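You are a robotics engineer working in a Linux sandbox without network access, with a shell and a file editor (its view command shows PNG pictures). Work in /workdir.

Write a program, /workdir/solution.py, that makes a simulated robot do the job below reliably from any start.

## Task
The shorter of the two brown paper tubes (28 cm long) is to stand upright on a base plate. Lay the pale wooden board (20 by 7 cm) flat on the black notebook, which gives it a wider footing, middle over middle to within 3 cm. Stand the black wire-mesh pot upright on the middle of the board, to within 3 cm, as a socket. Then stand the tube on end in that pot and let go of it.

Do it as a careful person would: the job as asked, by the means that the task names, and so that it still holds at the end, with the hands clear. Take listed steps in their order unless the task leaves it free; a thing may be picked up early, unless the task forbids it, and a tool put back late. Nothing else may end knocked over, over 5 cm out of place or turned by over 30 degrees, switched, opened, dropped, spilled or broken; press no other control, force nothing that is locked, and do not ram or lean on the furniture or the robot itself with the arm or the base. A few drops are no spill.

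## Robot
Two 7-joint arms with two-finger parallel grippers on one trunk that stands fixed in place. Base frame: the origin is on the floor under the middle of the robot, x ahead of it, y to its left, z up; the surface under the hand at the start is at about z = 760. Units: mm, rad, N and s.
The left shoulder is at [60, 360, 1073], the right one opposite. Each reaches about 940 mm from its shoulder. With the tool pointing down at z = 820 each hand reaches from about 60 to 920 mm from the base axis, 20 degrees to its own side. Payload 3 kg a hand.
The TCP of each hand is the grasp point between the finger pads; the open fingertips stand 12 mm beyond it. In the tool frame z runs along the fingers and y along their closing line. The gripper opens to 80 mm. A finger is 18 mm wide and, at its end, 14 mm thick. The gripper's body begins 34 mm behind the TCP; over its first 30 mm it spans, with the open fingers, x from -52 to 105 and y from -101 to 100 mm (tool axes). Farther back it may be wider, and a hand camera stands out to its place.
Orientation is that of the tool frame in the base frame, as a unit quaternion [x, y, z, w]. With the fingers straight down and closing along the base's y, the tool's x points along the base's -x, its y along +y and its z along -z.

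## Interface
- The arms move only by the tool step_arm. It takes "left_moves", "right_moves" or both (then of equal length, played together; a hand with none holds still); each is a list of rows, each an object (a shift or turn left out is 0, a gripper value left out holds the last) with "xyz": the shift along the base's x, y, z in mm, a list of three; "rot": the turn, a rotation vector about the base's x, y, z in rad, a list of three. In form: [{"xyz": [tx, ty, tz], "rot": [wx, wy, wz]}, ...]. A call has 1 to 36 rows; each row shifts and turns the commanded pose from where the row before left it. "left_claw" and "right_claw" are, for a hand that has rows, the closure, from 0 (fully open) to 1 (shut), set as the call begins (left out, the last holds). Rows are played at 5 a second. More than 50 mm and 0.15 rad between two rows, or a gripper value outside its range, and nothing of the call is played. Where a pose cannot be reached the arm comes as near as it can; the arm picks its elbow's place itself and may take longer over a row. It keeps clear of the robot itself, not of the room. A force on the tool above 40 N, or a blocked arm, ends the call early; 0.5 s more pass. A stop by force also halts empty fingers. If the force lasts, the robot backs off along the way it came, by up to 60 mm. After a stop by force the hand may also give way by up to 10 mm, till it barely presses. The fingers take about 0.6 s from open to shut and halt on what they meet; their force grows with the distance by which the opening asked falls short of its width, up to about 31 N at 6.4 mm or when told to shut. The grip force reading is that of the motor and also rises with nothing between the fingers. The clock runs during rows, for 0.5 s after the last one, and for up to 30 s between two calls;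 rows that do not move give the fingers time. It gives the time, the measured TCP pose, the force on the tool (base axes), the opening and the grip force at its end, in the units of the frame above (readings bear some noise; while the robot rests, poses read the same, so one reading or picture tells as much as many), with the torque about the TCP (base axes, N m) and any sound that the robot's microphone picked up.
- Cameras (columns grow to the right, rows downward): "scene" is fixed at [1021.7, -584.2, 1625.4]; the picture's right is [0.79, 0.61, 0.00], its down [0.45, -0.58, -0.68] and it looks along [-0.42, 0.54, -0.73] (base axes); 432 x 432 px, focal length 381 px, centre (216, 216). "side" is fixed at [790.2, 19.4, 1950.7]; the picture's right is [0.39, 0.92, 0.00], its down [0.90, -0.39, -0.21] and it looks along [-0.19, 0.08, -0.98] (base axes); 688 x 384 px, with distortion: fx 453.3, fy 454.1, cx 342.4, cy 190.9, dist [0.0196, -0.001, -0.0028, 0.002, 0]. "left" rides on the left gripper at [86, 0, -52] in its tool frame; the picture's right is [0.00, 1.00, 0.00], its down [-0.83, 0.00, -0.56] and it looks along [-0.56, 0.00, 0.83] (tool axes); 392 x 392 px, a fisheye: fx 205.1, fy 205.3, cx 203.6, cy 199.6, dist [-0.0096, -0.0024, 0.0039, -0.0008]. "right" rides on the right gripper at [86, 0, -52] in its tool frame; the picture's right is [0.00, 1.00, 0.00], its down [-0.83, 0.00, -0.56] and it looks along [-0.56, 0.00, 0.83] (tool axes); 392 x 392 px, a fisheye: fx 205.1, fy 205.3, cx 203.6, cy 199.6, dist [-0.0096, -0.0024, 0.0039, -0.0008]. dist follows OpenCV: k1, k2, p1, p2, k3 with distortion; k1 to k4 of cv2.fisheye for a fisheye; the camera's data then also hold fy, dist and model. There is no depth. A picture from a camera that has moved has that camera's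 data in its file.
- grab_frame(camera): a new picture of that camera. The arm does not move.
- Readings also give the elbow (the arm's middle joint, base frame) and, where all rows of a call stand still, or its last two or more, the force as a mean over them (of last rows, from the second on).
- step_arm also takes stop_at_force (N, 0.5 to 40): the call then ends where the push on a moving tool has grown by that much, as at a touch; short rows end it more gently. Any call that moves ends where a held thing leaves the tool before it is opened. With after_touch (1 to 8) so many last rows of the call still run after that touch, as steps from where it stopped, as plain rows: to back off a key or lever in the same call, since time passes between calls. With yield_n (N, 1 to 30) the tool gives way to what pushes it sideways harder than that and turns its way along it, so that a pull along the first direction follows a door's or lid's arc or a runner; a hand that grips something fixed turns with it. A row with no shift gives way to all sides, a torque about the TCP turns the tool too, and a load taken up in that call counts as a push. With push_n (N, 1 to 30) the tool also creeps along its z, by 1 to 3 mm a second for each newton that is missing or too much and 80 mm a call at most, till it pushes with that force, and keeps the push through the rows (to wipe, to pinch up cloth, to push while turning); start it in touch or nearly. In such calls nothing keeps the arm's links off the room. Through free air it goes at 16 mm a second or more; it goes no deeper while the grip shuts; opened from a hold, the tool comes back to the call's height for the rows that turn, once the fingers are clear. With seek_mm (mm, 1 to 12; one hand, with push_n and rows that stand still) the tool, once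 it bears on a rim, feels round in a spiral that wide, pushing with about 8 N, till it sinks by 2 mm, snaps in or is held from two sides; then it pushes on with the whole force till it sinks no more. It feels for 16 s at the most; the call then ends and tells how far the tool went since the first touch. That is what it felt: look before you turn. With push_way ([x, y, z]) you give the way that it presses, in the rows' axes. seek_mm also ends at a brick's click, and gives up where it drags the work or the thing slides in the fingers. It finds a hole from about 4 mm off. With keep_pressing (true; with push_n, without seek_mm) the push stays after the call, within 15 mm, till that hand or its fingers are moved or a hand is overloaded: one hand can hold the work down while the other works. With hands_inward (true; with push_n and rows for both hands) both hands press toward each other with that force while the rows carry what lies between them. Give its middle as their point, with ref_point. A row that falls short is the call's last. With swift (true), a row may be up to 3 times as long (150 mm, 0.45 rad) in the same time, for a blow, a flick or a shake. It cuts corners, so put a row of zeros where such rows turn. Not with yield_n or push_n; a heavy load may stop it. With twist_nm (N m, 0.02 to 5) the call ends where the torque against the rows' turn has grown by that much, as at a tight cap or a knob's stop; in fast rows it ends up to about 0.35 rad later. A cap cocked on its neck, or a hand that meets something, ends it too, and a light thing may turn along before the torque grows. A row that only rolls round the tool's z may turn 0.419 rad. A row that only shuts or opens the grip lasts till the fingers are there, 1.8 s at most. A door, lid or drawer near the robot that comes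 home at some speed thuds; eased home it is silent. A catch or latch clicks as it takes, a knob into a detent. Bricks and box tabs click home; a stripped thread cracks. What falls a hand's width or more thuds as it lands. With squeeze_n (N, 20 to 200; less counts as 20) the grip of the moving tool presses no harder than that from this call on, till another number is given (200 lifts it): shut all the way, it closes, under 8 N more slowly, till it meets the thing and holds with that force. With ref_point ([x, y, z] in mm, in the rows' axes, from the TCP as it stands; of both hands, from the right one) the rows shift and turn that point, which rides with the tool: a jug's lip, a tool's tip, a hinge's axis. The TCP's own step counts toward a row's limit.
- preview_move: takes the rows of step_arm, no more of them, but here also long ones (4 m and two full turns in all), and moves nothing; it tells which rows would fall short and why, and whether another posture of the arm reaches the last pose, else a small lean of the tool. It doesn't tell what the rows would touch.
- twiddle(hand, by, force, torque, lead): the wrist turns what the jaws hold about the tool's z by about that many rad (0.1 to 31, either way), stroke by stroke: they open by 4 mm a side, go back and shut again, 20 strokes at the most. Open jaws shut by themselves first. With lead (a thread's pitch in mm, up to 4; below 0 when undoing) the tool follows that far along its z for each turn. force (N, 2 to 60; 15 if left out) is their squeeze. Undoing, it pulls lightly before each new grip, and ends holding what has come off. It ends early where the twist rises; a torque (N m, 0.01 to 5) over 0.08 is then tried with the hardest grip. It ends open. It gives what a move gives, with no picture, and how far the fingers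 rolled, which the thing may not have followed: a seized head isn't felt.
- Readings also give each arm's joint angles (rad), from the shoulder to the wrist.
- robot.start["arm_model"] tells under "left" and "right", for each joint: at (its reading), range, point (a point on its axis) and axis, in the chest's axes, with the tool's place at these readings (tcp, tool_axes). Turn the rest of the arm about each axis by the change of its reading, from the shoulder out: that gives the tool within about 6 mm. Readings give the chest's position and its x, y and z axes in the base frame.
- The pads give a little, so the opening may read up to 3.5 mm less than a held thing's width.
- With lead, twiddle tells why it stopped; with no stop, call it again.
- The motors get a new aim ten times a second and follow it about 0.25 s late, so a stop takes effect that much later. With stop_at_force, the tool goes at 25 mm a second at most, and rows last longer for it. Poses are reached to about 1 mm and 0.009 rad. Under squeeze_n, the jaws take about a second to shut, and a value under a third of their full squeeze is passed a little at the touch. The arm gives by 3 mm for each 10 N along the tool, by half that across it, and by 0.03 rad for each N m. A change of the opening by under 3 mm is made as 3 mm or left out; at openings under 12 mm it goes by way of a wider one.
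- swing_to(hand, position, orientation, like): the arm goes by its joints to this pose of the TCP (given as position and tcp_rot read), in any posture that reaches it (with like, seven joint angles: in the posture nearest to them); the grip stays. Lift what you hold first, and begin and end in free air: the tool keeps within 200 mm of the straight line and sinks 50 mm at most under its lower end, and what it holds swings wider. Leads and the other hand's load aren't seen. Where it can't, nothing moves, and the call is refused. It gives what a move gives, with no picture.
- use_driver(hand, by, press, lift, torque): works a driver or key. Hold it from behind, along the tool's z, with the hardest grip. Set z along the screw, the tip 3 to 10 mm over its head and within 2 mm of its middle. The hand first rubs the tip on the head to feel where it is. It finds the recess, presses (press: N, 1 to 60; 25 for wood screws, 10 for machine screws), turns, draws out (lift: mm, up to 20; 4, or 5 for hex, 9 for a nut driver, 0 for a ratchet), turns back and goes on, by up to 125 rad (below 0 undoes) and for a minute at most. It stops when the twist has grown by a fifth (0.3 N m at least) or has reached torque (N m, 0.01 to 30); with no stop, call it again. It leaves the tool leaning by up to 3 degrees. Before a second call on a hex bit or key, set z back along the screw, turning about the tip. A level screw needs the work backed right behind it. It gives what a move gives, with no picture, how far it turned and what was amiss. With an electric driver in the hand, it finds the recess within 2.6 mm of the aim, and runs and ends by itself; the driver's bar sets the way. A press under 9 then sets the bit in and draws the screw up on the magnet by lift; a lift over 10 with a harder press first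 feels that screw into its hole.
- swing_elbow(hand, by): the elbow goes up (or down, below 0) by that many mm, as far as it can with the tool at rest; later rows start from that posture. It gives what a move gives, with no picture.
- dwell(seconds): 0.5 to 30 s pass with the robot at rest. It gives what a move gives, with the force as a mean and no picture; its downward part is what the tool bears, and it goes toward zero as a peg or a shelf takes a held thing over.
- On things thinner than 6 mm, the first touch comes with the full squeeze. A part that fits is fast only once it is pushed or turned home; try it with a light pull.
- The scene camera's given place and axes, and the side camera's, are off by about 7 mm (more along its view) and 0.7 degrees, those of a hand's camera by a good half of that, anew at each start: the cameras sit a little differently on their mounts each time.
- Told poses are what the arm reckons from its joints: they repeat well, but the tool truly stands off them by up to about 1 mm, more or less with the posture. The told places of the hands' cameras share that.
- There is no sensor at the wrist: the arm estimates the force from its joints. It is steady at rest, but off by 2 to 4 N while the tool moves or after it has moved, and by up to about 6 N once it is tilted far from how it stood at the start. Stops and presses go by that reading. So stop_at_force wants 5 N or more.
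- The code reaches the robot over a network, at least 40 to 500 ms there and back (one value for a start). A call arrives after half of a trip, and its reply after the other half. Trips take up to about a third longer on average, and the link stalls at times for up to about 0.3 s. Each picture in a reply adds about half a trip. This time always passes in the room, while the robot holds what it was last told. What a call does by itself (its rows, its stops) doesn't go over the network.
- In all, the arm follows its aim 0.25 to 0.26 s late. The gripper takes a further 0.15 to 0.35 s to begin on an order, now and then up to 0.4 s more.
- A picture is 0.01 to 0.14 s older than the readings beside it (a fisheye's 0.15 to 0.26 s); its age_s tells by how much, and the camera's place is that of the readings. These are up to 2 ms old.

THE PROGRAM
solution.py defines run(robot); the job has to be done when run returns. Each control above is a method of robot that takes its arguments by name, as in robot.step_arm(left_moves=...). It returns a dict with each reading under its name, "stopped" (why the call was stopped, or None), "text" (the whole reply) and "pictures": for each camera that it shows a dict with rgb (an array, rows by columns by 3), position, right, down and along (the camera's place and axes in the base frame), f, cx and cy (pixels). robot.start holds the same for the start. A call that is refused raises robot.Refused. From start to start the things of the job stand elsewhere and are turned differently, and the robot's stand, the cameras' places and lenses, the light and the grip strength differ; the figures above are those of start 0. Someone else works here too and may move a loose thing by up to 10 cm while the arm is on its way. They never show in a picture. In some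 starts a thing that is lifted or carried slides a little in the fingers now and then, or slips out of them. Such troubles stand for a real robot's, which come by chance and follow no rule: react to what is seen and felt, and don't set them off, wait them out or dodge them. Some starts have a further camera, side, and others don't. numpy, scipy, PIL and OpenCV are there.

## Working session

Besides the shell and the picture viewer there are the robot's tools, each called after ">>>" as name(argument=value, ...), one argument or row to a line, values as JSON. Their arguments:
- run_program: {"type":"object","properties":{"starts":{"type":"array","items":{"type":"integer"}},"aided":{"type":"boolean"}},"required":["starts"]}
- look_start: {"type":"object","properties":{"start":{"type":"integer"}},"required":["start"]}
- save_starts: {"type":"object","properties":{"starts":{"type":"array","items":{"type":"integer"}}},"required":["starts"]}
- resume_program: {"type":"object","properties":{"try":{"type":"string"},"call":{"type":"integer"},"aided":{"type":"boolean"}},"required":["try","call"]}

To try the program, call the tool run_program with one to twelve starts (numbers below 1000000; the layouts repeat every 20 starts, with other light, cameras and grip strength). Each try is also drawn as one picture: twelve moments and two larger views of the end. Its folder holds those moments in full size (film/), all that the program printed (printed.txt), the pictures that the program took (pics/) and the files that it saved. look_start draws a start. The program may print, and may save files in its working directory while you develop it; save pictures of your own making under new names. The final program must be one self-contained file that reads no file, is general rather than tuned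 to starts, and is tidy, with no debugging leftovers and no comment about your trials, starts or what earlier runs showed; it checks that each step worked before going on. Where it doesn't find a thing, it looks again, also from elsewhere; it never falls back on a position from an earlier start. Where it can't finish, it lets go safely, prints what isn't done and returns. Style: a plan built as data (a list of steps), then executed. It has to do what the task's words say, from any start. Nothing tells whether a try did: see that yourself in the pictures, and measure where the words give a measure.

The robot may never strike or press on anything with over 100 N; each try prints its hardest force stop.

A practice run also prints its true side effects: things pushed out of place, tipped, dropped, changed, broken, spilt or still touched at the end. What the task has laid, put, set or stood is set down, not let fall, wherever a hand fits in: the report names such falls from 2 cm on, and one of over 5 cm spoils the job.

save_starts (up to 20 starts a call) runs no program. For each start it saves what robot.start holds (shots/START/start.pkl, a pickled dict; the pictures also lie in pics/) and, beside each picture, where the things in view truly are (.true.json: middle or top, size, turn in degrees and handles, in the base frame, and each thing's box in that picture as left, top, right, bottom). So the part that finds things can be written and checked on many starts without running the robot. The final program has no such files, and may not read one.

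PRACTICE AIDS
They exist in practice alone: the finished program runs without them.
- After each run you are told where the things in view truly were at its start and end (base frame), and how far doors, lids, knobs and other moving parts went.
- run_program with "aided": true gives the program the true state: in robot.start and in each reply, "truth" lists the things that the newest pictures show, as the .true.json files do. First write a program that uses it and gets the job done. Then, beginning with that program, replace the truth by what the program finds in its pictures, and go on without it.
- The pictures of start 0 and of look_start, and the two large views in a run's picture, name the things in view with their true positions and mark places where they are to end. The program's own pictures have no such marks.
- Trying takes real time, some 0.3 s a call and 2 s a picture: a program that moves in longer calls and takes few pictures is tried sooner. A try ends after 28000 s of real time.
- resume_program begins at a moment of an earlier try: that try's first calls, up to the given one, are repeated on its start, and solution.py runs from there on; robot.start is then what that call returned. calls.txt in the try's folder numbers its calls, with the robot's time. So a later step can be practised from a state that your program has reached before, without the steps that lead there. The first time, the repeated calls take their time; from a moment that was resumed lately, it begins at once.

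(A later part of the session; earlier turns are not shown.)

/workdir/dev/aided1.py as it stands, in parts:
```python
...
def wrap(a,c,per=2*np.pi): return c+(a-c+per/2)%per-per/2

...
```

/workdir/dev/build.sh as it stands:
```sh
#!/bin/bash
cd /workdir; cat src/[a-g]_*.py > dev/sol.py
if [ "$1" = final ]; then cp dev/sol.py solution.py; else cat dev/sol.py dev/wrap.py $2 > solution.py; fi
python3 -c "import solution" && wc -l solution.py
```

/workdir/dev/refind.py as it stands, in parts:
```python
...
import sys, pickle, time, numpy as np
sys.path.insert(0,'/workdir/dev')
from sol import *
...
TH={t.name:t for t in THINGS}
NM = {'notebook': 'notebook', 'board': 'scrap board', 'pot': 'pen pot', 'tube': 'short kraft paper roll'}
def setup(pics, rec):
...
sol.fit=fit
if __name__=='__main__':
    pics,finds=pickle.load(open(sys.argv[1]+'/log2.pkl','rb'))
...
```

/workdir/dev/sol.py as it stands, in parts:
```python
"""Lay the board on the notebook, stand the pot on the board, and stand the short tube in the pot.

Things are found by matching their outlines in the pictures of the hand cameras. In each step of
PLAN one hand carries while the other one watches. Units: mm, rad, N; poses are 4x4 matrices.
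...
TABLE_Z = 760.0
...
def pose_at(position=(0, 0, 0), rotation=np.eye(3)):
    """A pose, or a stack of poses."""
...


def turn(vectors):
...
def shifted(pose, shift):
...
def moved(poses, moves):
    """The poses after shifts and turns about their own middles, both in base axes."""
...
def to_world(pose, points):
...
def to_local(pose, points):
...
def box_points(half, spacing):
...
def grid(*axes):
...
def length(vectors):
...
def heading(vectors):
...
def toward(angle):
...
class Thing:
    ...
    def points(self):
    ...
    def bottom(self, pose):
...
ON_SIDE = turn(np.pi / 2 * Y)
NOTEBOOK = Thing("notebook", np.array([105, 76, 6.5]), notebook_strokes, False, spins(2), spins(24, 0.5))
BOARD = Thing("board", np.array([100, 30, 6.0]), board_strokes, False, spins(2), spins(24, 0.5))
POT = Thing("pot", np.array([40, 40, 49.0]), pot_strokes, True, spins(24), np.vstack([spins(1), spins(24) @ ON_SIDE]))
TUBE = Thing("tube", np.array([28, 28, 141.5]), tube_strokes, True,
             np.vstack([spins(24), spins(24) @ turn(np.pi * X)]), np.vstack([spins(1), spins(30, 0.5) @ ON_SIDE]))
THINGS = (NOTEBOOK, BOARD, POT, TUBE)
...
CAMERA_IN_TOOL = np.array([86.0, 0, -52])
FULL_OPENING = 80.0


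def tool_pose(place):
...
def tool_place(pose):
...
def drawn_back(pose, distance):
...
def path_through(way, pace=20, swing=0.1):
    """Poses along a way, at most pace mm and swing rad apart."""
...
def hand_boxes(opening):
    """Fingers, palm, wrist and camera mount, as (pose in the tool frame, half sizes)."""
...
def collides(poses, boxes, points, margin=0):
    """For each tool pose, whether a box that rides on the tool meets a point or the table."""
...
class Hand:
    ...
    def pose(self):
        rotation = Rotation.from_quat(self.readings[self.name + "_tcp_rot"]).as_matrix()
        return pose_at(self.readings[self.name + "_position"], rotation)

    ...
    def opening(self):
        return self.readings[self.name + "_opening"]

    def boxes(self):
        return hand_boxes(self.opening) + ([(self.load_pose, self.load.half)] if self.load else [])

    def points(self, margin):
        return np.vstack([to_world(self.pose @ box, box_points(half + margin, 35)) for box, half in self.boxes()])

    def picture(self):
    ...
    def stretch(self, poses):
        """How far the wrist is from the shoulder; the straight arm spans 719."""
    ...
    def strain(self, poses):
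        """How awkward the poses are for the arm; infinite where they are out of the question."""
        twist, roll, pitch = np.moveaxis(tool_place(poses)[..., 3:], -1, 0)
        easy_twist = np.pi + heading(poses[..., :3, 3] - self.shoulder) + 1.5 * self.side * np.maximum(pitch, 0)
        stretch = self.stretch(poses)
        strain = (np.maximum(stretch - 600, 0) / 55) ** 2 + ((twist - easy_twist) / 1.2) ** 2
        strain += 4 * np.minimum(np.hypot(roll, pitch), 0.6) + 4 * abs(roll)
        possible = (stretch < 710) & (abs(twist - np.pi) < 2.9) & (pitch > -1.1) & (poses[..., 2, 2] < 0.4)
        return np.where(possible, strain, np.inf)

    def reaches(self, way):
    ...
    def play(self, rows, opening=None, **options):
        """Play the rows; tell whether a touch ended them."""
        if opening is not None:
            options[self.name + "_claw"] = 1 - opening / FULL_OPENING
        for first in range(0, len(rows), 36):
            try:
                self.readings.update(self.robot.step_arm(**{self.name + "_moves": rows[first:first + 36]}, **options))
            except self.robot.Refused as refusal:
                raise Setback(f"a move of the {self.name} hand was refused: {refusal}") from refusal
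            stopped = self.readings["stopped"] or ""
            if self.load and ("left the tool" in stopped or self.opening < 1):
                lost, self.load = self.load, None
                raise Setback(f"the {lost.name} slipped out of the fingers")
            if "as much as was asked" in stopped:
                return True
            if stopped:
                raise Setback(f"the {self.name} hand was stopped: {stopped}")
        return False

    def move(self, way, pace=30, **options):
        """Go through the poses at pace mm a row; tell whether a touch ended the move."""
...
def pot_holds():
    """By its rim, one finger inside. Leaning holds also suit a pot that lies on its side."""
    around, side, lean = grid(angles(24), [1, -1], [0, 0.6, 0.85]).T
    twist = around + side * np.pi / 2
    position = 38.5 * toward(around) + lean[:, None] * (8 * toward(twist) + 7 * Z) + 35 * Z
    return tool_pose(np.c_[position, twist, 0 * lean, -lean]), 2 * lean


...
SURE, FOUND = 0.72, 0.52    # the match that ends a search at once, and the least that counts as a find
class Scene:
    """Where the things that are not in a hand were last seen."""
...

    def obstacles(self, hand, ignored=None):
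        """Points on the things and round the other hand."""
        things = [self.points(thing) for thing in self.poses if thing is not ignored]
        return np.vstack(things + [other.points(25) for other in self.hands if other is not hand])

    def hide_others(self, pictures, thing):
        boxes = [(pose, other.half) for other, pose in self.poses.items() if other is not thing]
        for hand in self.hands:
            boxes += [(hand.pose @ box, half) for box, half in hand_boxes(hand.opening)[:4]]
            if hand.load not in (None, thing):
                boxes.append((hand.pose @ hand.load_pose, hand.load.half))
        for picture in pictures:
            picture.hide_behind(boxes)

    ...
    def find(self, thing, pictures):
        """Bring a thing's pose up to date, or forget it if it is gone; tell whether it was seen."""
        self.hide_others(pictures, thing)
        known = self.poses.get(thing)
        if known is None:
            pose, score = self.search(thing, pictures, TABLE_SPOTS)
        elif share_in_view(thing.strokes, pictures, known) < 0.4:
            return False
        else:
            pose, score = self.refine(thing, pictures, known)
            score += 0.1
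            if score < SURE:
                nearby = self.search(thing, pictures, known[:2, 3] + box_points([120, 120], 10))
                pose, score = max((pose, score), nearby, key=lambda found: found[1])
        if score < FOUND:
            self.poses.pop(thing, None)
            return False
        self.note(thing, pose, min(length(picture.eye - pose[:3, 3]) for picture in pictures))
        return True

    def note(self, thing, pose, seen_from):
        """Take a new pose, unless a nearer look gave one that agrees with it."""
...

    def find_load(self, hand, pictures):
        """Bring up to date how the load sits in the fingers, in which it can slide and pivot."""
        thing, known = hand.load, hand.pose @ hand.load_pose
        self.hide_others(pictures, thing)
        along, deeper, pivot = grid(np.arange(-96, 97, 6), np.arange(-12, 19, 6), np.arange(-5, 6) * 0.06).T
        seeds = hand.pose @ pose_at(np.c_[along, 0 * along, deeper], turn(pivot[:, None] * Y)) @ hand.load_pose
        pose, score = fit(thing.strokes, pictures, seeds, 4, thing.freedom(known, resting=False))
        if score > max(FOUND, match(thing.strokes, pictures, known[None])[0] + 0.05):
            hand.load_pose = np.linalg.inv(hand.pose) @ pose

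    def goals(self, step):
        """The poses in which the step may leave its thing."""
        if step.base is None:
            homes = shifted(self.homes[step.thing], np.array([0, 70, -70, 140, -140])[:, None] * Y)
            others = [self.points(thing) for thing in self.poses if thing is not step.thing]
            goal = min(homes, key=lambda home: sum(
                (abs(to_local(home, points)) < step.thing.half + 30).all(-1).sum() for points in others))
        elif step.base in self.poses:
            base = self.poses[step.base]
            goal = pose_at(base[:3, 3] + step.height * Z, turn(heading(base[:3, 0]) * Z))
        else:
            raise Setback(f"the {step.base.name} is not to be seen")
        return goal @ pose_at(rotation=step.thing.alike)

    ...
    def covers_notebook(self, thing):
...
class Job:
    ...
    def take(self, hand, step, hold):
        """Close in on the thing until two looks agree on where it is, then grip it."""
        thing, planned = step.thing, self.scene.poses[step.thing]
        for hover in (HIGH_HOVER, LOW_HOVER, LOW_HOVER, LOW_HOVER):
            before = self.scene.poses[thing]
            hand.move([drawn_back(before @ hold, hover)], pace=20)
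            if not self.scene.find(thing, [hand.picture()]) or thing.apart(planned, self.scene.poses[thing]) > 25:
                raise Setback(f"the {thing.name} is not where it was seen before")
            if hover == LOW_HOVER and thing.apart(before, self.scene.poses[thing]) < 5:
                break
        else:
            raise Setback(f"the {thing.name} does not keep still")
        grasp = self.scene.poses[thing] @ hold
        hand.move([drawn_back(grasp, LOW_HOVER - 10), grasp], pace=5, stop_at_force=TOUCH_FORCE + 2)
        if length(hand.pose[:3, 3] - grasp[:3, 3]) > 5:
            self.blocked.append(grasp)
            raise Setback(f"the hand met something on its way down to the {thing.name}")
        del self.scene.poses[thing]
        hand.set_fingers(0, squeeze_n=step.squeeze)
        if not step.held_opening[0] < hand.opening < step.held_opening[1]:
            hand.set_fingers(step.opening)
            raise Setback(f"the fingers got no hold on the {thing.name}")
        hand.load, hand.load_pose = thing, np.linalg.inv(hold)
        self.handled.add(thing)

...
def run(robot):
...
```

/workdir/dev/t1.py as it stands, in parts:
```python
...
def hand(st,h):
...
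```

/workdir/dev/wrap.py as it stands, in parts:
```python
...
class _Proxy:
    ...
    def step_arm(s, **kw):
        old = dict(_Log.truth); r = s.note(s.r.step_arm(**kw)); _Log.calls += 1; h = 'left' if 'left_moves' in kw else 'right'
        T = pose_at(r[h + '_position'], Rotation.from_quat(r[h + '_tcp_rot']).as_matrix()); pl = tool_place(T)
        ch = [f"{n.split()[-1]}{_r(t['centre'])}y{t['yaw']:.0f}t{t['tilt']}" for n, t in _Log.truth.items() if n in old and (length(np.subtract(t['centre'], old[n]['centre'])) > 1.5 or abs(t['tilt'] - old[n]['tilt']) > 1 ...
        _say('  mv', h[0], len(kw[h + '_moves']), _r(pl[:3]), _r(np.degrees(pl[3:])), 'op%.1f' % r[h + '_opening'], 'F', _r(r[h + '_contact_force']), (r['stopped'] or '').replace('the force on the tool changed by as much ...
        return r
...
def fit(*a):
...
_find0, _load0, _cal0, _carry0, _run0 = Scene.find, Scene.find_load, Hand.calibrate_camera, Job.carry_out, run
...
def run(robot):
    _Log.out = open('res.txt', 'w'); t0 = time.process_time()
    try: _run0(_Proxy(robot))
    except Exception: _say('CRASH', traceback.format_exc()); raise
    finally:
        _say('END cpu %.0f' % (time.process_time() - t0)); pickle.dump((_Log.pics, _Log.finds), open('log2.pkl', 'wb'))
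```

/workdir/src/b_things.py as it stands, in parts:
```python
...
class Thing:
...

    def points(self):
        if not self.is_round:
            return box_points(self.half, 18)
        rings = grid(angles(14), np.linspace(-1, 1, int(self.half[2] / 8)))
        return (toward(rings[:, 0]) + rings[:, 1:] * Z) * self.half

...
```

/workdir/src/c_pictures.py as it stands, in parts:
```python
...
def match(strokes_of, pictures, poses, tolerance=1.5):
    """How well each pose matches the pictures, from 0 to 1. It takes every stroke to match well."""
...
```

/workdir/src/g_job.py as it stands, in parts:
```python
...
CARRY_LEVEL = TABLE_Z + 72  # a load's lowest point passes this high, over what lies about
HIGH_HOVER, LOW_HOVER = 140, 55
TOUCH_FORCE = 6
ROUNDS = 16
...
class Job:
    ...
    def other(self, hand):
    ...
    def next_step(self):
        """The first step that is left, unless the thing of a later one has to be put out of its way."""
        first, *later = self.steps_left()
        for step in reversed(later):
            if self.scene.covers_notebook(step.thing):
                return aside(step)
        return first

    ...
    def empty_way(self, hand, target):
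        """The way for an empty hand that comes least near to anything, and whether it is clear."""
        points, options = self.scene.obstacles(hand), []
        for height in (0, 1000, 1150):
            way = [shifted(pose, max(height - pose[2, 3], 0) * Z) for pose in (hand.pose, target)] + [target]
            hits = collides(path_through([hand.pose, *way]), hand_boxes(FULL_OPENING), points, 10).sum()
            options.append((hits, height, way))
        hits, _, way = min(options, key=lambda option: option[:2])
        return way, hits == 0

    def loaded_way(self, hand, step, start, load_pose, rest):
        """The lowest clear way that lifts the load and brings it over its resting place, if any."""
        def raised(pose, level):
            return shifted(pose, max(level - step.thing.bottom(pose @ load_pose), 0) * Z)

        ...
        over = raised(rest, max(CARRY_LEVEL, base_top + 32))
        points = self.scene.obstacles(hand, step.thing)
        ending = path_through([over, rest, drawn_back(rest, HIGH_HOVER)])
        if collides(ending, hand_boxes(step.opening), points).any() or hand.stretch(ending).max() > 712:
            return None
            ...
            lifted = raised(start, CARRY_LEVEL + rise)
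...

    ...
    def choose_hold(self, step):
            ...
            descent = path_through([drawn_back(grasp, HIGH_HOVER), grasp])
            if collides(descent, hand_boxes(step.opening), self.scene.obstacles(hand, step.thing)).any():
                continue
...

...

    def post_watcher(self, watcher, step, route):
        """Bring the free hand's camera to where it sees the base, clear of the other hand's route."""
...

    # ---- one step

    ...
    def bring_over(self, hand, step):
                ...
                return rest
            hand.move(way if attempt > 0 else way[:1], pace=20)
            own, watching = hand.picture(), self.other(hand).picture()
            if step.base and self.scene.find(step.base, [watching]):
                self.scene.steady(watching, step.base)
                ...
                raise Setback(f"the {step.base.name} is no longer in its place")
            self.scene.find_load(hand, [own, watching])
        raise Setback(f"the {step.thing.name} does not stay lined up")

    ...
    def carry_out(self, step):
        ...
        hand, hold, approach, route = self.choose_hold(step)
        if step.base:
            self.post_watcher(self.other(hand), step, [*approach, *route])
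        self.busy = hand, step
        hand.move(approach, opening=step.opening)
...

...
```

View /tmp/show.png

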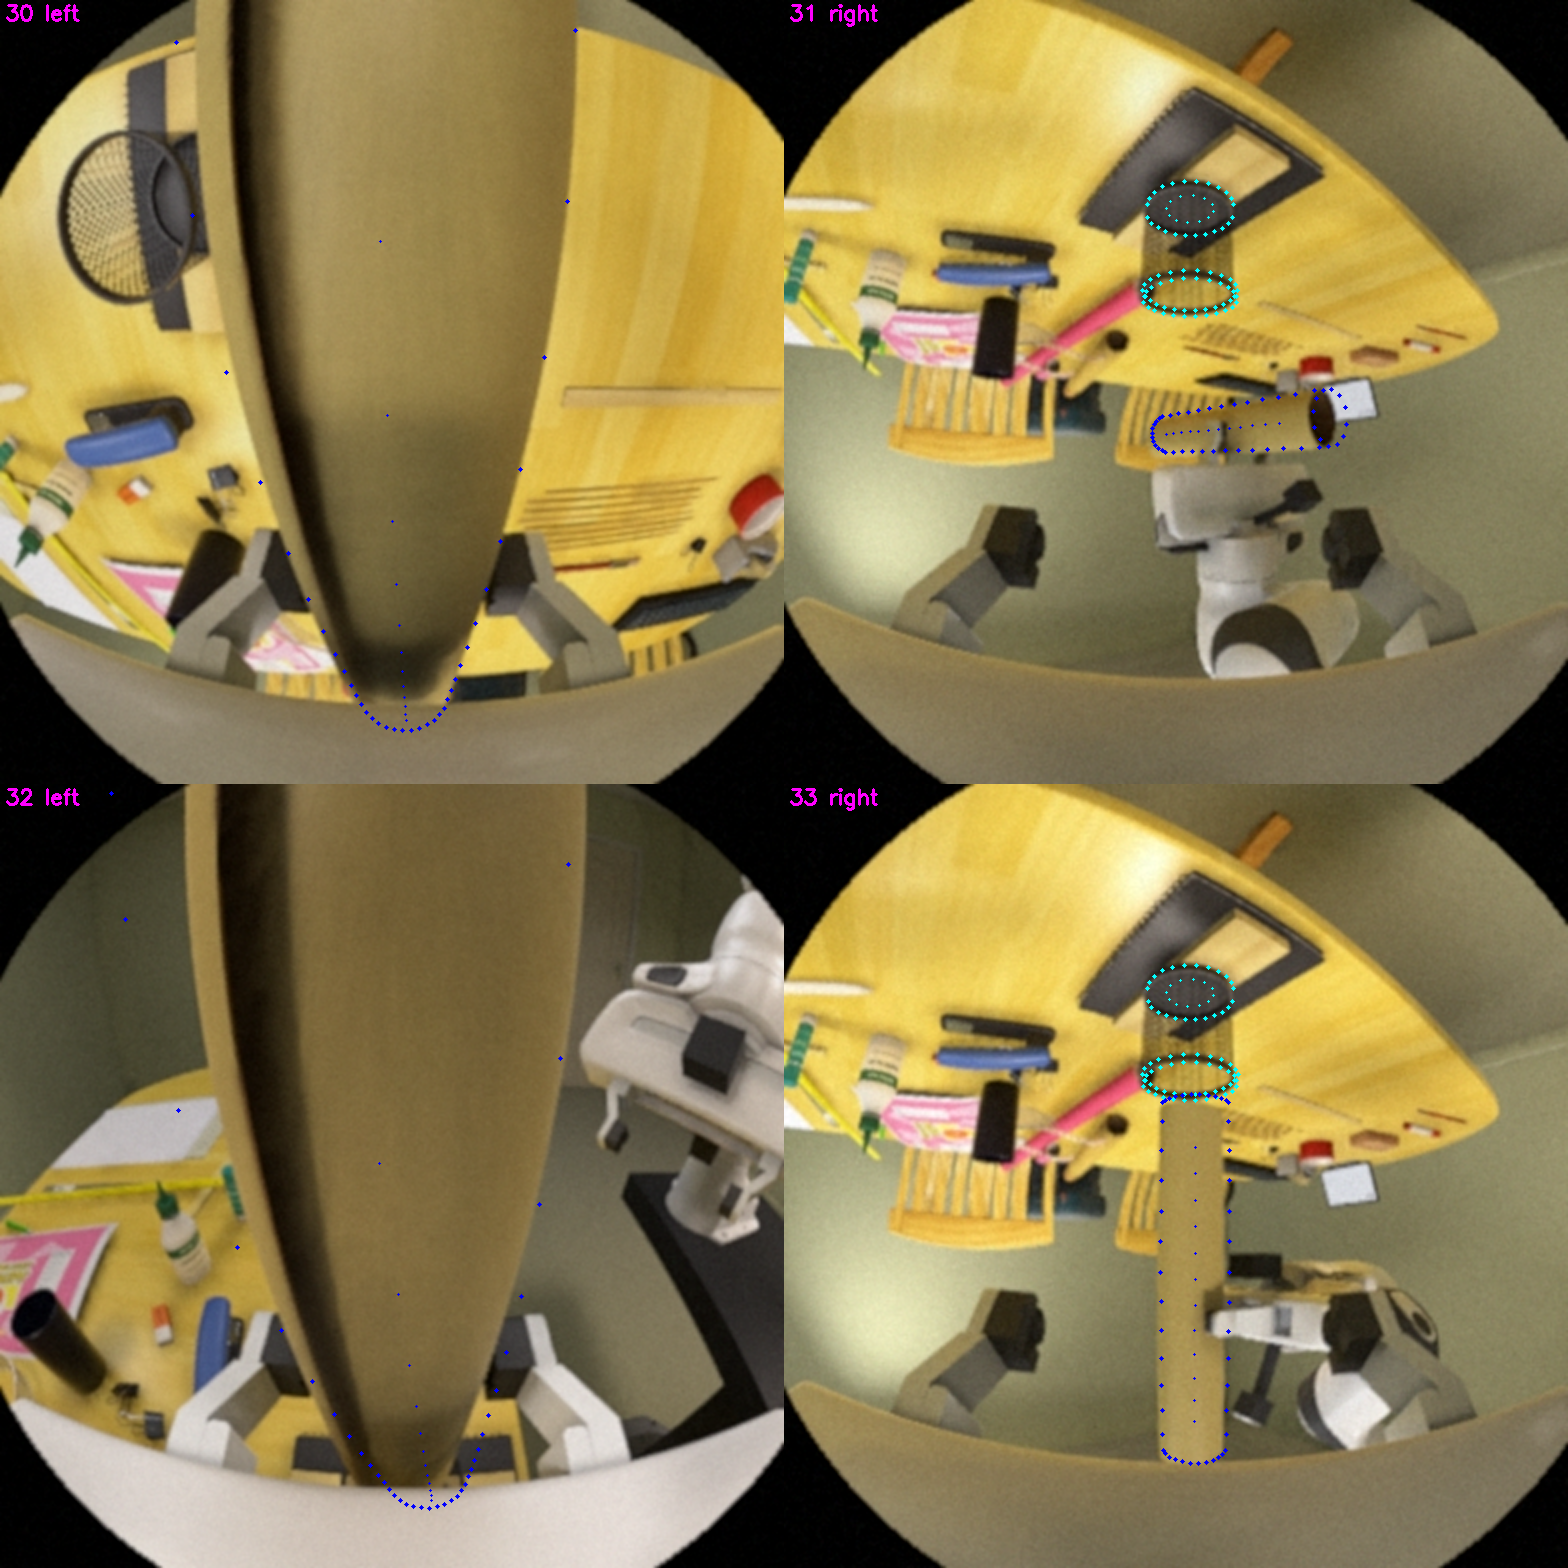

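```bash
cd /workdir; cat > dev/mock.py <<'EOF'
"""kinematic mock: tests the planner's logic with true poses. mock.py [jitter] starts..."""
import sys, pickle, json, glob, time, io, contextlib, numpy as np
sys.path.insert(0,'/workdir/dev')
import sol
from sol import *
NM = {NOTEBOOK: 'notebook', BOARD: 'scrap board', POT: 'pen pot', TUBE: 'short kraft paper roll'}
def layout(s):
    T={}
    for f in glob.glob(f'/workdir/shots/{s%20}/pics/*.true.json'):
        d=json.load(open(f)); d=d if isinstance(d,list) else d.get('things',d)
        for t in d: T[t['name']]=t
    P={}
    for th,n in NM.items():
        t=T[n]; yaw=np.radians(t['yaw'])+(np.pi/2 if th is NOTEBOOK else 0)
        P[th]=pose_at(t['centre'],turn(yaw*Z)@(ON_SIDE if th is TUBE else np.eye(3)))
    return P
class Mock:
    class Refused(Exception): pass
    def __init__(s,start,P):
        st=pickle.load(open(f'/workdir/shots/{start%20}/start.pkl','rb'))
        s.start={k:v for k,v in st.items() if k!='pictures'}; s.rd=dict(s.start); s.P=P; s.held={}; s.rows=0; s.log=[]
    def T(s,h): return pose_at(s.rd[h+'_position'],Rotation.from_quat(s.rd[h+'_tcp_rot']).as_matrix())
    def support(s,th):
        z=TABLE_Z;p=s.P[th][:3,3]
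        for o,dz in ((NOTEBOOK,6.5),(BOARD,6),(POT,-46)):
            if o is not th and THINGS.index(o)<THINGS.index(th) and (abs(to_local(s.P[o],p)[:2])<o.half[:2]).all(): z=max(z,s.P[o][2,3]+dz)
        return z
    def step_arm(s,**kw):
        h='left' if 'left_moves' in kw else 'right'; T=s.T(h); s.rd['stopped']=None
        if h+'_claw' in kw:
            op=80*(1-kw[h+'_claw']); s.rd[h+'_opening']=op
            if op<1:
                th=min(s.P,key=lambda t:length(to_world(s.P[t],t.points())-T[:3,3]).min()+30*(t is NOTEBOOK))
                s.held[h]=(th,np.linalg.inv(T)@s.P[th]); s.rd[h+'_opening']={BOARD:59,POT:4,TUBE:45,NOTEBOOK:0}[th]
            else: s.held.pop(h,None)
        for r in kw[h+'_moves']:
            assert length(np.array(r.get('xyz',[0,0,0])))<=50 and length(np.array(r.get('rot',[0,0,0])))<=0.15
            T=moved(T,np.r_[r.get('xyz',[0,0,0]),r.get('rot',[0,0,0])]); s.rows+=1
            if h in s.held:
                th,rel=s.held[h]; s.P[th]=T@rel
                if 'stop_at_force' in kw and th.bottom(s.P[th])<s.support(th)-0.1:
                    T=shifted(T,(s.support(th)-th.bottom(s.P[th]))*Z); s.P[th]=T@rel
                    s.rd['stopped']='as much as was asked'; break
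        s.rd[h+'_position']=T[:3,3]; s.rd[h+'_tcp_rot']=Rotation.from_matrix(T[:3,:3]).as_quat()
        s.log.append((h,np.round(tool_place(T)*[1,1,1,57.3,57.3,57.3]).astype(int).tolist()))
        return dict(s.rd)
    def preview_move(s,**kw): return {'text':'ok'}
class Pic:
    def __init__(s,eye): s.eye=eye
M=None
rng=np.random.default_rng(0)
def find(self,thing,pictures):
    if any(t is thing for t,_ in M.held.values()): return False
    self.note(thing,shifted(M.P[thing],rng.normal(size=3)*[.7,.7,0]),min(length(p.eye-M.P[thing][:3,3]) for p in pictures)); return True
Scene.find=find; Scene.find_load=lambda *a,**k:None; Scene.steady=lambda *a:None
Hand.calibrate_camera=lambda s:None; Hand.picture=lambda s:Pic(to_world(s.pose,CAMERA_IN_TOOL[None])[0])
def jitter(P,rng):
    th=THINGS[rng.integers(4)]
    for _ in range(100):
        a=rng.uniform(0,7); p=moved(P[th],np.r_[rng.uniform(40,100)*toward(np.float64(a)),0,0,rng.uniform(-.4,.4)])
        pts=to_world(p,th.points())
        if 540<p[0,3]<870 and all(length(pts[:,None,:2]-to_world(P[o],o.points())[None,:,:2]).min()>15 for o in P if o is not th):
            P[th]=p; return th.name
def one(s,verbose=False):
    global M
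    P=layout(s); j=jitter(P,np.random.default_rng(s)) if s>=20 else None
    P0={t.name:np.round(np.r_[p[:2,3],np.degrees(heading(p[:3,2 if t is TUBE else 0]))]).astype(int).tolist() for t,p in P.items()}
    M=Mock(s,P); out=io.StringIO(); t0=time.time()
    with contextlib.redirect_stdout(out): run(M)
    L=out.getvalue().splitlines(); bad=[l for l in L if not l.startswith('Next')]
    return s,j,len(L),M.rows,round(time.time()-t0,1),sorted(set(bad)),(P0 if bad else ''),(M.log if verbose else '')
if __name__=='__main__':
    from multiprocessing import Pool
    sol.ROUNDS=6
    a=sys.argv[1:]
    S=range(int(a[0]),int(a[1])) if len(a)==2 else [int(a[0])]
    if len(S)==1:
        r=one(S[0],True); print(r[:-1]); [print(l) for l in r[-1]]
    else:
        with Pool(2) as p:
            R=p.map(one,S,1)
        for r in R:
            if r[5] or len(S)<=20: print(*r)
        print(sum(bool(r[5]) for r in R),'of',len(R),'with setbacks; mean rows',np.mean([r[3] for r in R]),'cpu',np.mean([r[4] for r in R]))
EOF
export OMP_NUM_THREADS=1 OPENBLAS_NUM_THREADS=1; python3 dev/mock.py 0 20
```

```text
0 None 13 218 4.3 ['Not done: stand the pot upright on the middle of the board.', 'Not done: stand the tube on end in the pot.', 'Setback: neither hand has a free way to take and place the pot.'] {'notebook': [678, -135, 0], 'board': [705, -344, 90], 'pot': [728, 498, 172], 'tube': [693, 234, 172]} 
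1 None 3 488 0.9 []  
2 None 3 500 0.9 []  
3 None 3 507 0.9 []  
4 None 3 496 0.8 []  
5 None 3 481 0.9 []  
6 None 3 499 0.7 []  
7 None 3 509 0.9 []  
8 None 3 494 0.7 []  
9 None 3 493 0.8 []  
10 None 15 859 4.0 ['Not done: lay the board flat on the middle of the notebook.', 'Not done: stand the pot upright on the middle of the board.', 'Not done: stand the tube on end in the pot.', 'Setback: there is no free way to set the board down.'] {'notebook': [651, -21, -166], 'board': [628, -359, 90], 'pot': [713, 348, -153], 'tube': [790, 140, -180]} 
11 None 3 516 1.2 []  
12 None 3 499 1.0 []  
13 None 3 495 0.9 []  
14 None 3 505 0.8 []  
15 None 3 504 0.8 []  
16 None 3 490 1.0 []  
17 None 3 489 0.9 []  
18 None 13 218 4.1 ['Not done: stand the pot upright on the middle of the board.', 'Not done: stand the tube on end in the pot.', 'Setback: neither hand has a free way to take and place the pot.'] {'notebook': [751, -93, 86], 'board': [688, -359, 90], 'pot': [775, 392, -156], 'tube': [840, 140, -180]} 
19 None 3 492 0.8 []  
3 of 20 with setbacks; mean rows 487.6 cpu 1.365
```

```bash
cd /workdir; cat > /tmp/dbg.py <<'EOF'
import sys; sys.path.insert(0,'/workdir/dev')
from mock import *
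import mock
sol.ROUNDS=2
lw=Job.loaded_way
def L(self,hand,step,start,load_pose,rest):
    r=lw(self,hand,step,start,load_pose,rest)
    if r is None:
        over=shifted(rest,60*Z); points=self.scene.obstacles(hand, step.thing)
        ending = path_through([over, rest, drawn_back(rest, HIGH_HOVER)])
        mid=path_through([shifted(start,72*Z),over])
        print(hand.name,step.thing.name,np.round(tool_place(start)*[1,1,1,57.3,57.3,57.3]),np.round(tool_place(rest)*[1,1,1,57.3,57.3,57.3]),collides(ending, hand_boxes(step.opening), points).sum(),hand.stretch(ending).max().round(),[int(collides(mid,[b],points,8).sum()) for b in hand_boxes(step.opening)+[(load_pose, step.thing.half)]],hand.stretch(mid).max().round(),np.round(self.other(hand).pose[:3,3]),file=sys.stderr)
    return r
Job.loaded_way=L
print(one(int(sys.argv[1]))[:5])
EOF
python3 /tmp/dbg.py 0 2>&1 | head -12; python3 /tmp/dbg.py 10 2>&1 | head -5;  python3 /tmp/dbg.py 18 2>&1 | head -5
```

```text
left pot [714. 534. 844. 202.   0.   0.] [669. -99. 868. 195.   0.   0.] 13 689.0 [0, 0, 0, 3, 0, 0] 677.0 [ 650. -340. 1080.]
left pot [714. 534. 844. 202.   0.   0.] [ 659. -103.  868.  210.    0.    0.] 13 684.0 [0, 0, 0, 4, 0, 0] 672.0 [ 650. -340. 1080.]
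left pot [714. 534. 844. 202.   0.   0.] [679. -98. 868. 180.   0.   0.] 13 696.0 [0, 0, 0, 2, 0, 0] 685.0 [ 650. -340. 1080.]
left pot [714. 534. 844. 202.   0.   0.] [689. -99. 868. 165.   0.   0.] 13 705.0 [0, 0, 0, 3, 0, 0] 693.0 [ 650. -340. 1080.]
left pot [714. 534. 844. 202.   0.   0.] [ 651. -109.  868.  225.    0.    0.] 13 682.0 [0, 0, 0, 5, 0, 0] 670.0 [ 650. -340. 1080.]
left pot [724. 536. 844. 187.   0.   0.] [669. -99. 868. 195.   0.   0.] 13 689.0 [0, 0, 0, 3, 0, 0] 677.0 [ 650. -340. 1080.]
left pot [724. 536. 844. 187.   0.   0.] [679. -98. 868. 180.   0.   0.] 13 696.0 [0, 0, 0, 2, 0, 0] 685.0 [ 650. -340. 1080.]
left pot [724. 536. 844. 187.   0.   0.] [ 659. -103.  868.  210.    0.    0.] 13 684.0 [0, 0, 0, 4, 0, 0] 672.0 [ 650. -340. 1080.]
left pot [724. 536. 844. 187.   0.   0.] [689. -99. 868. 165.   0.   0.] 13 705.0 [0, 0, 0, 3, 0, 0] 693.0 [ 650. -340. 1080.]
left pot [724. 536. 844. 187.   0.   0.] [ 651. -109.  868.  225.    0.    0.] 13 682.0 [0, 0, 0, 4, 0, 0] 670.0 [ 650. -340. 1080.]
left pot [734. 536. 844. 172.   0.   0.] [679. -98. 868. 180.   0.   0.] 13 696.0 [0, 0, 0, 2, 0, 0] 685.0 [ 650. -340. 1080.]
left pot [734. 536. 844. 172.   0.   0.] [669. -99. 868. 195.   0.   0.] 13 689.0 [0, 0, 0, 3, 0, 0] 677.0 [ 650. -340. 1080.]
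right board [ 627. -359.  774.  270.    0.   -0.] [651. -21. 787. 194.   0.   0.] 0 599.0 [0, 0, 0, 1, 0, 0] 594.0 [ 529.  153. 1045.]
right board [ 627. -359.  774.  270.    0.   -0.] [651. -21. 787.  14.   0.   0.] 0 599.0 [0, 0, 0, 1, 0, 0] 594.0 [ 529.  153. 1045.]
right board [ 629. -359.  775.  270.    0.   -0.] [651. -20. 787. 194.   0.   0.] 0 599.0 [0, 0, 0, 1, 0, 0] 594.0 [ 529.  154. 1045.]
right board [ 629. -359.  775.  270.    0.   -0.] [651. -20. 787.  14.   0.   0.] 0 599.0 [0, 0, 0, 1, 0, 0] 594.0 [ 529.  154. 1045.]
(10, None, 7, 303, 1.5)
left pot [760. 427. 844. 204.   0.   0.] [735. -59. 868. 206.   0.   0.] 13 721.0 [0, 0, 0, 2, 0, 0] 709.0 [ 650. -340. 1080.]
left pot [760. 427. 844. 204.   0.   0.] [727. -64. 868. 221.   0.   0.] 13 717.0 [0, 0, 0, 2, 0, 0] 705.0 [ 650. -340. 1080.]
left pot [760. 427. 844. 204.   0.   0.] [720. -72. 868. 236.   0.   0.] 5 715.0 [0, 0, 0, 3, 0, 0] 703.0 [ 650. -340. 1080.]
left pot [760. 427. 844. 204.   0.   0.] [715. -81. 868. 251.   0.   0.] 5 716.0 [0, 0, 0, 3, 0, 0] 705.0 [ 650. -340. 1080.]
left pot [760. 427. 844. 204.   0.   0.] [713. -91. 868. 266.   0.   0.] 13 720.0 [0, 0, 0, 2, 0, 0] 709.0 [ 650. -340. 1080.]
```

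```bash
cd /workdir; cat > dev/ed.py <<'EOF'
def sub(f,a,b):
    f='/workdir/src/'+[x for x in __import__('os').listdir('/workdir/src') if x.startswith(f+'_')][0] if len(f)==1 else f
    s=open(f).read(); assert s.count(a)==1,(f,a,s.count(a)); open(f,'w').write(s.replace(a,b))
def between(f,a,b,new):
    f='/workdir/src/'+[x for x in __import__('os').listdir('/workdir/src') if x.startswith(f+'_')][0] if len(f)==1 else f
    s=open(f).read(); assert s.count(a)==1,(f,a,s.count(a)); i=s.index(a); j=s.index(b,i+1) if b else len(s); open(f,'w').write(s[:i]+new+s[j:])
EOF
python3 - <<'EOF'
import sys; sys.path.insert(0,'dev')
from ed import *
between('f','    def obstacles(','    def hide_others','''    def obstacles(self, ignored=None):
        return np.vstack([np.zeros((0, 3))] + [self.points(thing) for thing in self.poses if thing is not ignored])

''')
between('f','    def find_load(','    def goals','''    def find_load(self, hand, pictures):
        """Bring up to date how the load sits between the pads, along which it can slide and pivot."""
        thing, tool = hand.load, hand.pose
        self.hide_others(pictures, thing)
        along, deeper, pivot = grid(np.arange(-36, 37, 4), np.arange(-8, 21, 4), np.arange(-8, 9) * 0.035).T
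        seeds = tool @ pose_at(np.c_[along, 0 * along, deeper], turn(pivot[:, None] * Y)) @ hand.load_pose
        x, y, z = tool[:3, :3].T
        freedom = np.array([np.r_[x, 0 * x], np.r_[z, 0 * z], np.r_[0 * y, y / thing.half.max()]])
        pose, score = fit(thing.strokes, pictures, seeds, 3, freedom)
        if score > max(FOUND, match(thing.strokes, pictures, (tool @ hand.load_pose)[None])[0] + 0.04):
            hand.load_pose = np.linalg.inv(tool) @ pose

''')
sub('d','''    def points(self, margin):
        return np.vstack([to_world(self.pose @ box, box_points(half + margin, 35)) for box, half in self.boxes()])
''','''    def points(self, pose):
        return np.vstack([to_world(pose @ box, box_points(half + 15, 35)) for box, half in hand_boxes(FULL_OPENING)])
''')
between('d','    def boxes(self):','    def points','')
sub('g','''        points, options = self.scene.obstacles(hand), []
''','''        other = self.other(hand)
        points, options = np.vstack([self.scene.obstacles(), other.points(other.pose)]), []
''')
sub('g','points = self.scene.obstacles(hand, step.thing)\n        ending','points = self.scene.obstacles(step.thing)\n        ending')
sub('g','self.scene.obstacles(hand, step.thing)).any()','self.scene.obstacles(step.thing)).any()')
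between('g','    def post_watcher(','    # ---- one step','''    def post_watcher(self, watcher, target, route):
        """Bring the free hand's camera to where it sees the target, clear of the other hand's route."""
        path = path_through(route, 40, 0.3)
        for distance, bearing in grid([310, 390, 470], watcher.side * np.radians([145, 125, 160, 105])):
            pose = tool_pose([0, 0, 0, bearing, 0, -0.8])
            eye = np.r_[target[:2], 1020] + distance * toward(bearing)
            pose = shifted(pose, eye - pose[:3, :3] @ CAMERA_IN_TOOL)
            way, clear = self.empty_way(watcher, pose)
            if clear and not collides(path, hand_boxes(FULL_OPENING), watcher.points(pose), 25).any():
                if watcher.reaches(way):
                    watcher.move(way)
                    return

''')
sub('g','''        if step.base:
            self.post_watcher(self.other(hand), step, [*approach, *route])
''','''        self.post_watcher(self.other(hand), self.scene.goals(step)[0, :3, 3], [*approach, *route])
''')
sub('g','''            hand.move(way if attempt > 0 else way[:1], pace=20)
            own, watching = hand.picture(), self.other(hand).picture()
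''','''            hand.move(way, pace=20)
            watching = self.other(hand).picture()
''')
sub('g','''self.scene.find_load(hand, [own, watching])''','''self.scene.find_load(hand, [watching] if step.thing is TUBE else [watching, hand.picture()])''')
sub('g','''            if self.scene.covers_notebook(step.thing):''','''            if len(self.scene.poses) == len(THINGS) and self.scene.covers_notebook(step.thing):''')
sub('dev/wrap.py','''    try: _run0(_Proxy(robot))''','''    global ROUNDS, print
    ROUNDS = 6; _p = print; print = lambda *a, **k: _p(*a, **k) if k or not a[0].startswith('Next') else None
    try: _run0(_Proxy(robot))''')
EOF
dev/build.sh; export OMP_NUM_THREADS=1 OPENBLAS_NUM_THREADS=1; python3 dev/mock.py 0 120
```

```text
1024 solution.py
18 None 13 188 3.1 ['Not done: stand the pot upright on the middle of the board.', 'Not done: stand the tube on end in the pot.', 'Setback: neither hand has a free way to take and place the pot.'] {'notebook': [751, -93, 86], 'board': [688, -359, 90], 'pot': [775, 392, -156], 'tube': [840, 140, -180]} 
34 notebook 13 187 3.2 ['Not done: stand the pot upright on the middle of the board.', 'Not done: stand the tube on end in the pot.', 'Setback: neither hand has a free way to take and place the pot.'] {'notebook': [784, -38, -152], 'board': [665, -320, 90], 'pot': [747, 473, -59], 'tube': [771, 167, 172]} 
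98 board 13 189 3.2 ['Not done: stand the pot upright on the middle of the board.', 'Not done: stand the tube on end in the pot.', 'Setback: neither hand has a free way to take and place the pot.'] {'notebook': [751, -93, 86], 'board': [730, -373, 80], 'pot': [775, 392, -156], 'tube': [840, 140, -180]} 
118 board 13 186 3.3 ['Not done: stand the pot upright on the middle of the board.', 'Not done: stand the tube on end in the pot.', 'Setback: neither hand has a free way to take and place the pot.'] {'notebook': [751, -93, 86], 'board': [742, -343, 77], 'pot': [775, 392, -156], 'tube': [840, 140, -180]} 
4 of 120 with setbacks; mean rows 434.19166666666666 cpu 1.2641666666666667
```

```bash
cd /workdir; python3 - <<'EOF'
import sys; sys.path.insert(0,'dev')
from ed import *
sub('d','''        stretch = self.stretch(poses)
''','''        stretch = np.maximum(self.stretch(poses), self.stretch(drawn_back(poses, HIGH_HOVER)))
''')
sub('d','''FULL_OPENING = 80.0
''','''FULL_OPENING = 80.0
HIGH_HOVER, LOW_HOVER = 140, 55     # how far short of a grip the hand stops to look
''')
sub('g','HIGH_HOVER, LOW_HOVER = 140, 55\n','')
sub('e','[0, 0.6, 0.85]','[0, 0.3, 0.6, 0.85]')
EOF
dev/build.sh; export OMP_NUM_THREADS=1 OPENBLAS_NUM_THREADS=1; python3 dev/mock.py 0 300; python3 dev/mock.py 18
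```

```text
1024 solution.py
38 notebook 5 549 1.8 ['Setback: there is no free way to set the tube down.'] {'notebook': [736, -11, 92], 'board': [688, -359, 90], 'pot': [775, 392, -156], 'tube': [840, 140, -180]} 
273 notebook 15 74 0.2 ['Not done: lay the board flat on the middle of the notebook.', 'Not done: stand the pot upright on the middle of the board.', 'Not done: stand the tube on end in the pot.', 'Setback: neither hand has a free way to take and place the board.'] {'notebook': [808, 22, 96], 'board': [744, -286, 90], 'pot': [627, 453, -52], 'tube': [698, 208, -3]} 
2 of 300 with setbacks; mean rows 443.08666666666664 cpu 1.1726666666666665
(18, None, 3, 462, 1.3, [], '')
('right', [650, -340, 1080, 180, 0, 0])
('left', [650, 340, 1080, 180, 0, 0])
('right', [688, -359, 914, 270, 0, 0])
('right', [688, -359, 914, 270, 0, 0])
('right', [686, -359, 830, 270, 0, 0])
('right', [687, -359, 774, 270, 0, 0])
('right', [687, -359, 774, 270, 0, 0])
('right', [751, -93, 846, 266, 0, 0])
('right', [751, -93, 799, 266, 0, 0])
('right', [751, -93, 787, 266, 0, 0])
('right', [751, -93, 787, 266, 0, 0])
('right', [751, -93, 907, 266, 0, 0])
('right', [650, -340, 1080, 180, 0, 0])
('left', [650, 340, 1080, 180, 0, 0])
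('right', [697, -298, 1045, 255, 0, -46])
('left', [735, 435, 980, 174, 0, -17])
('left', [735, 435, 980, 174, 0, -17])
('left', [762, 431, 899, 174, 0, -17])
('left', [778, 431, 846, 174, 0, -17])
('left', [778, 431, 846, 174, 0, -17])
('left', [753, -54, 918, 176, 0, -17])
('left', [753, -54, 883, 176, 0, -17])
('left', [753, -54, 871, 176, 0, -17])
('left', [753, -54, 871, 176, 0, -17])
('left', [717, -52, 985, 176, 0, -17])
('left', [650, 340, 1080, 180, 0, 0])
('right', [650, -340, 1080, 180, 0, 0])
('left', [818, 139, 932, 180, 0, 0])
('left', [818, 139, 932, 180, 0, 0])
('left', [819, 141, 847, 180, 0, 0])
('left', [816, 140, 792, 180, 0, 0])
('left', [816, 140, 792, 180, 0, 0])
('left', [744, -60, 1058, 284, 0, 71])
('left', [749, -90, 1078, 296, 0, 90])
('left', [749, -90, 963, 296, 0, 90])
('left', [749, -90, 953, 296, 0, 90])
('left', [749, -90, 953, 296, 0, 90])
('left', [696, 18, 953, 296, 0, 90])
('left', [650, 340, 1080, 180, 0, 0])
('right', [650, -340, 1080, 180, 0, 0])
('left', [650, 340, 1080, 180, 0, 0])
('right', [650, -340, 1080, 180, 0, 0])
```

```bash
cd /workdir; python3 - <<'EOF'
import sys; sys.path.insert(0,'dev')
from ed import *
sub('g','hand_boxes(FULL_OPENING), watcher.points(pose), 25)','hand_boxes(FULL_OPENING)[2:], watcher.points(pose), 25)')
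sub('f','score += 0.1\n','score += 0.15\n')
sub('f','''            if score < SURE:''','''            if score < SURE:''')
EOF
dev/build.sh; export OMP_NUM_THREADS=1 OPENBLAS_NUM_THREADS=1; python3 dev/mock.py 0 40; python3 /tmp/dbg.py 38 2>&1 | tail -8
```

```text
1024 solution.py
38 notebook 5 631 1.0 ['Setback: there is no free way to set the tube down.'] {'notebook': [736, -11, 92], 'board': [688, -359, 90], 'pot': [775, 392, -156], 'tube': [840, 140, -180]} 
1 of 40 with setbacks; mean rows 497.95 cpu 0.6175
(38, 'notebook', 3, 325, 0.4)
```

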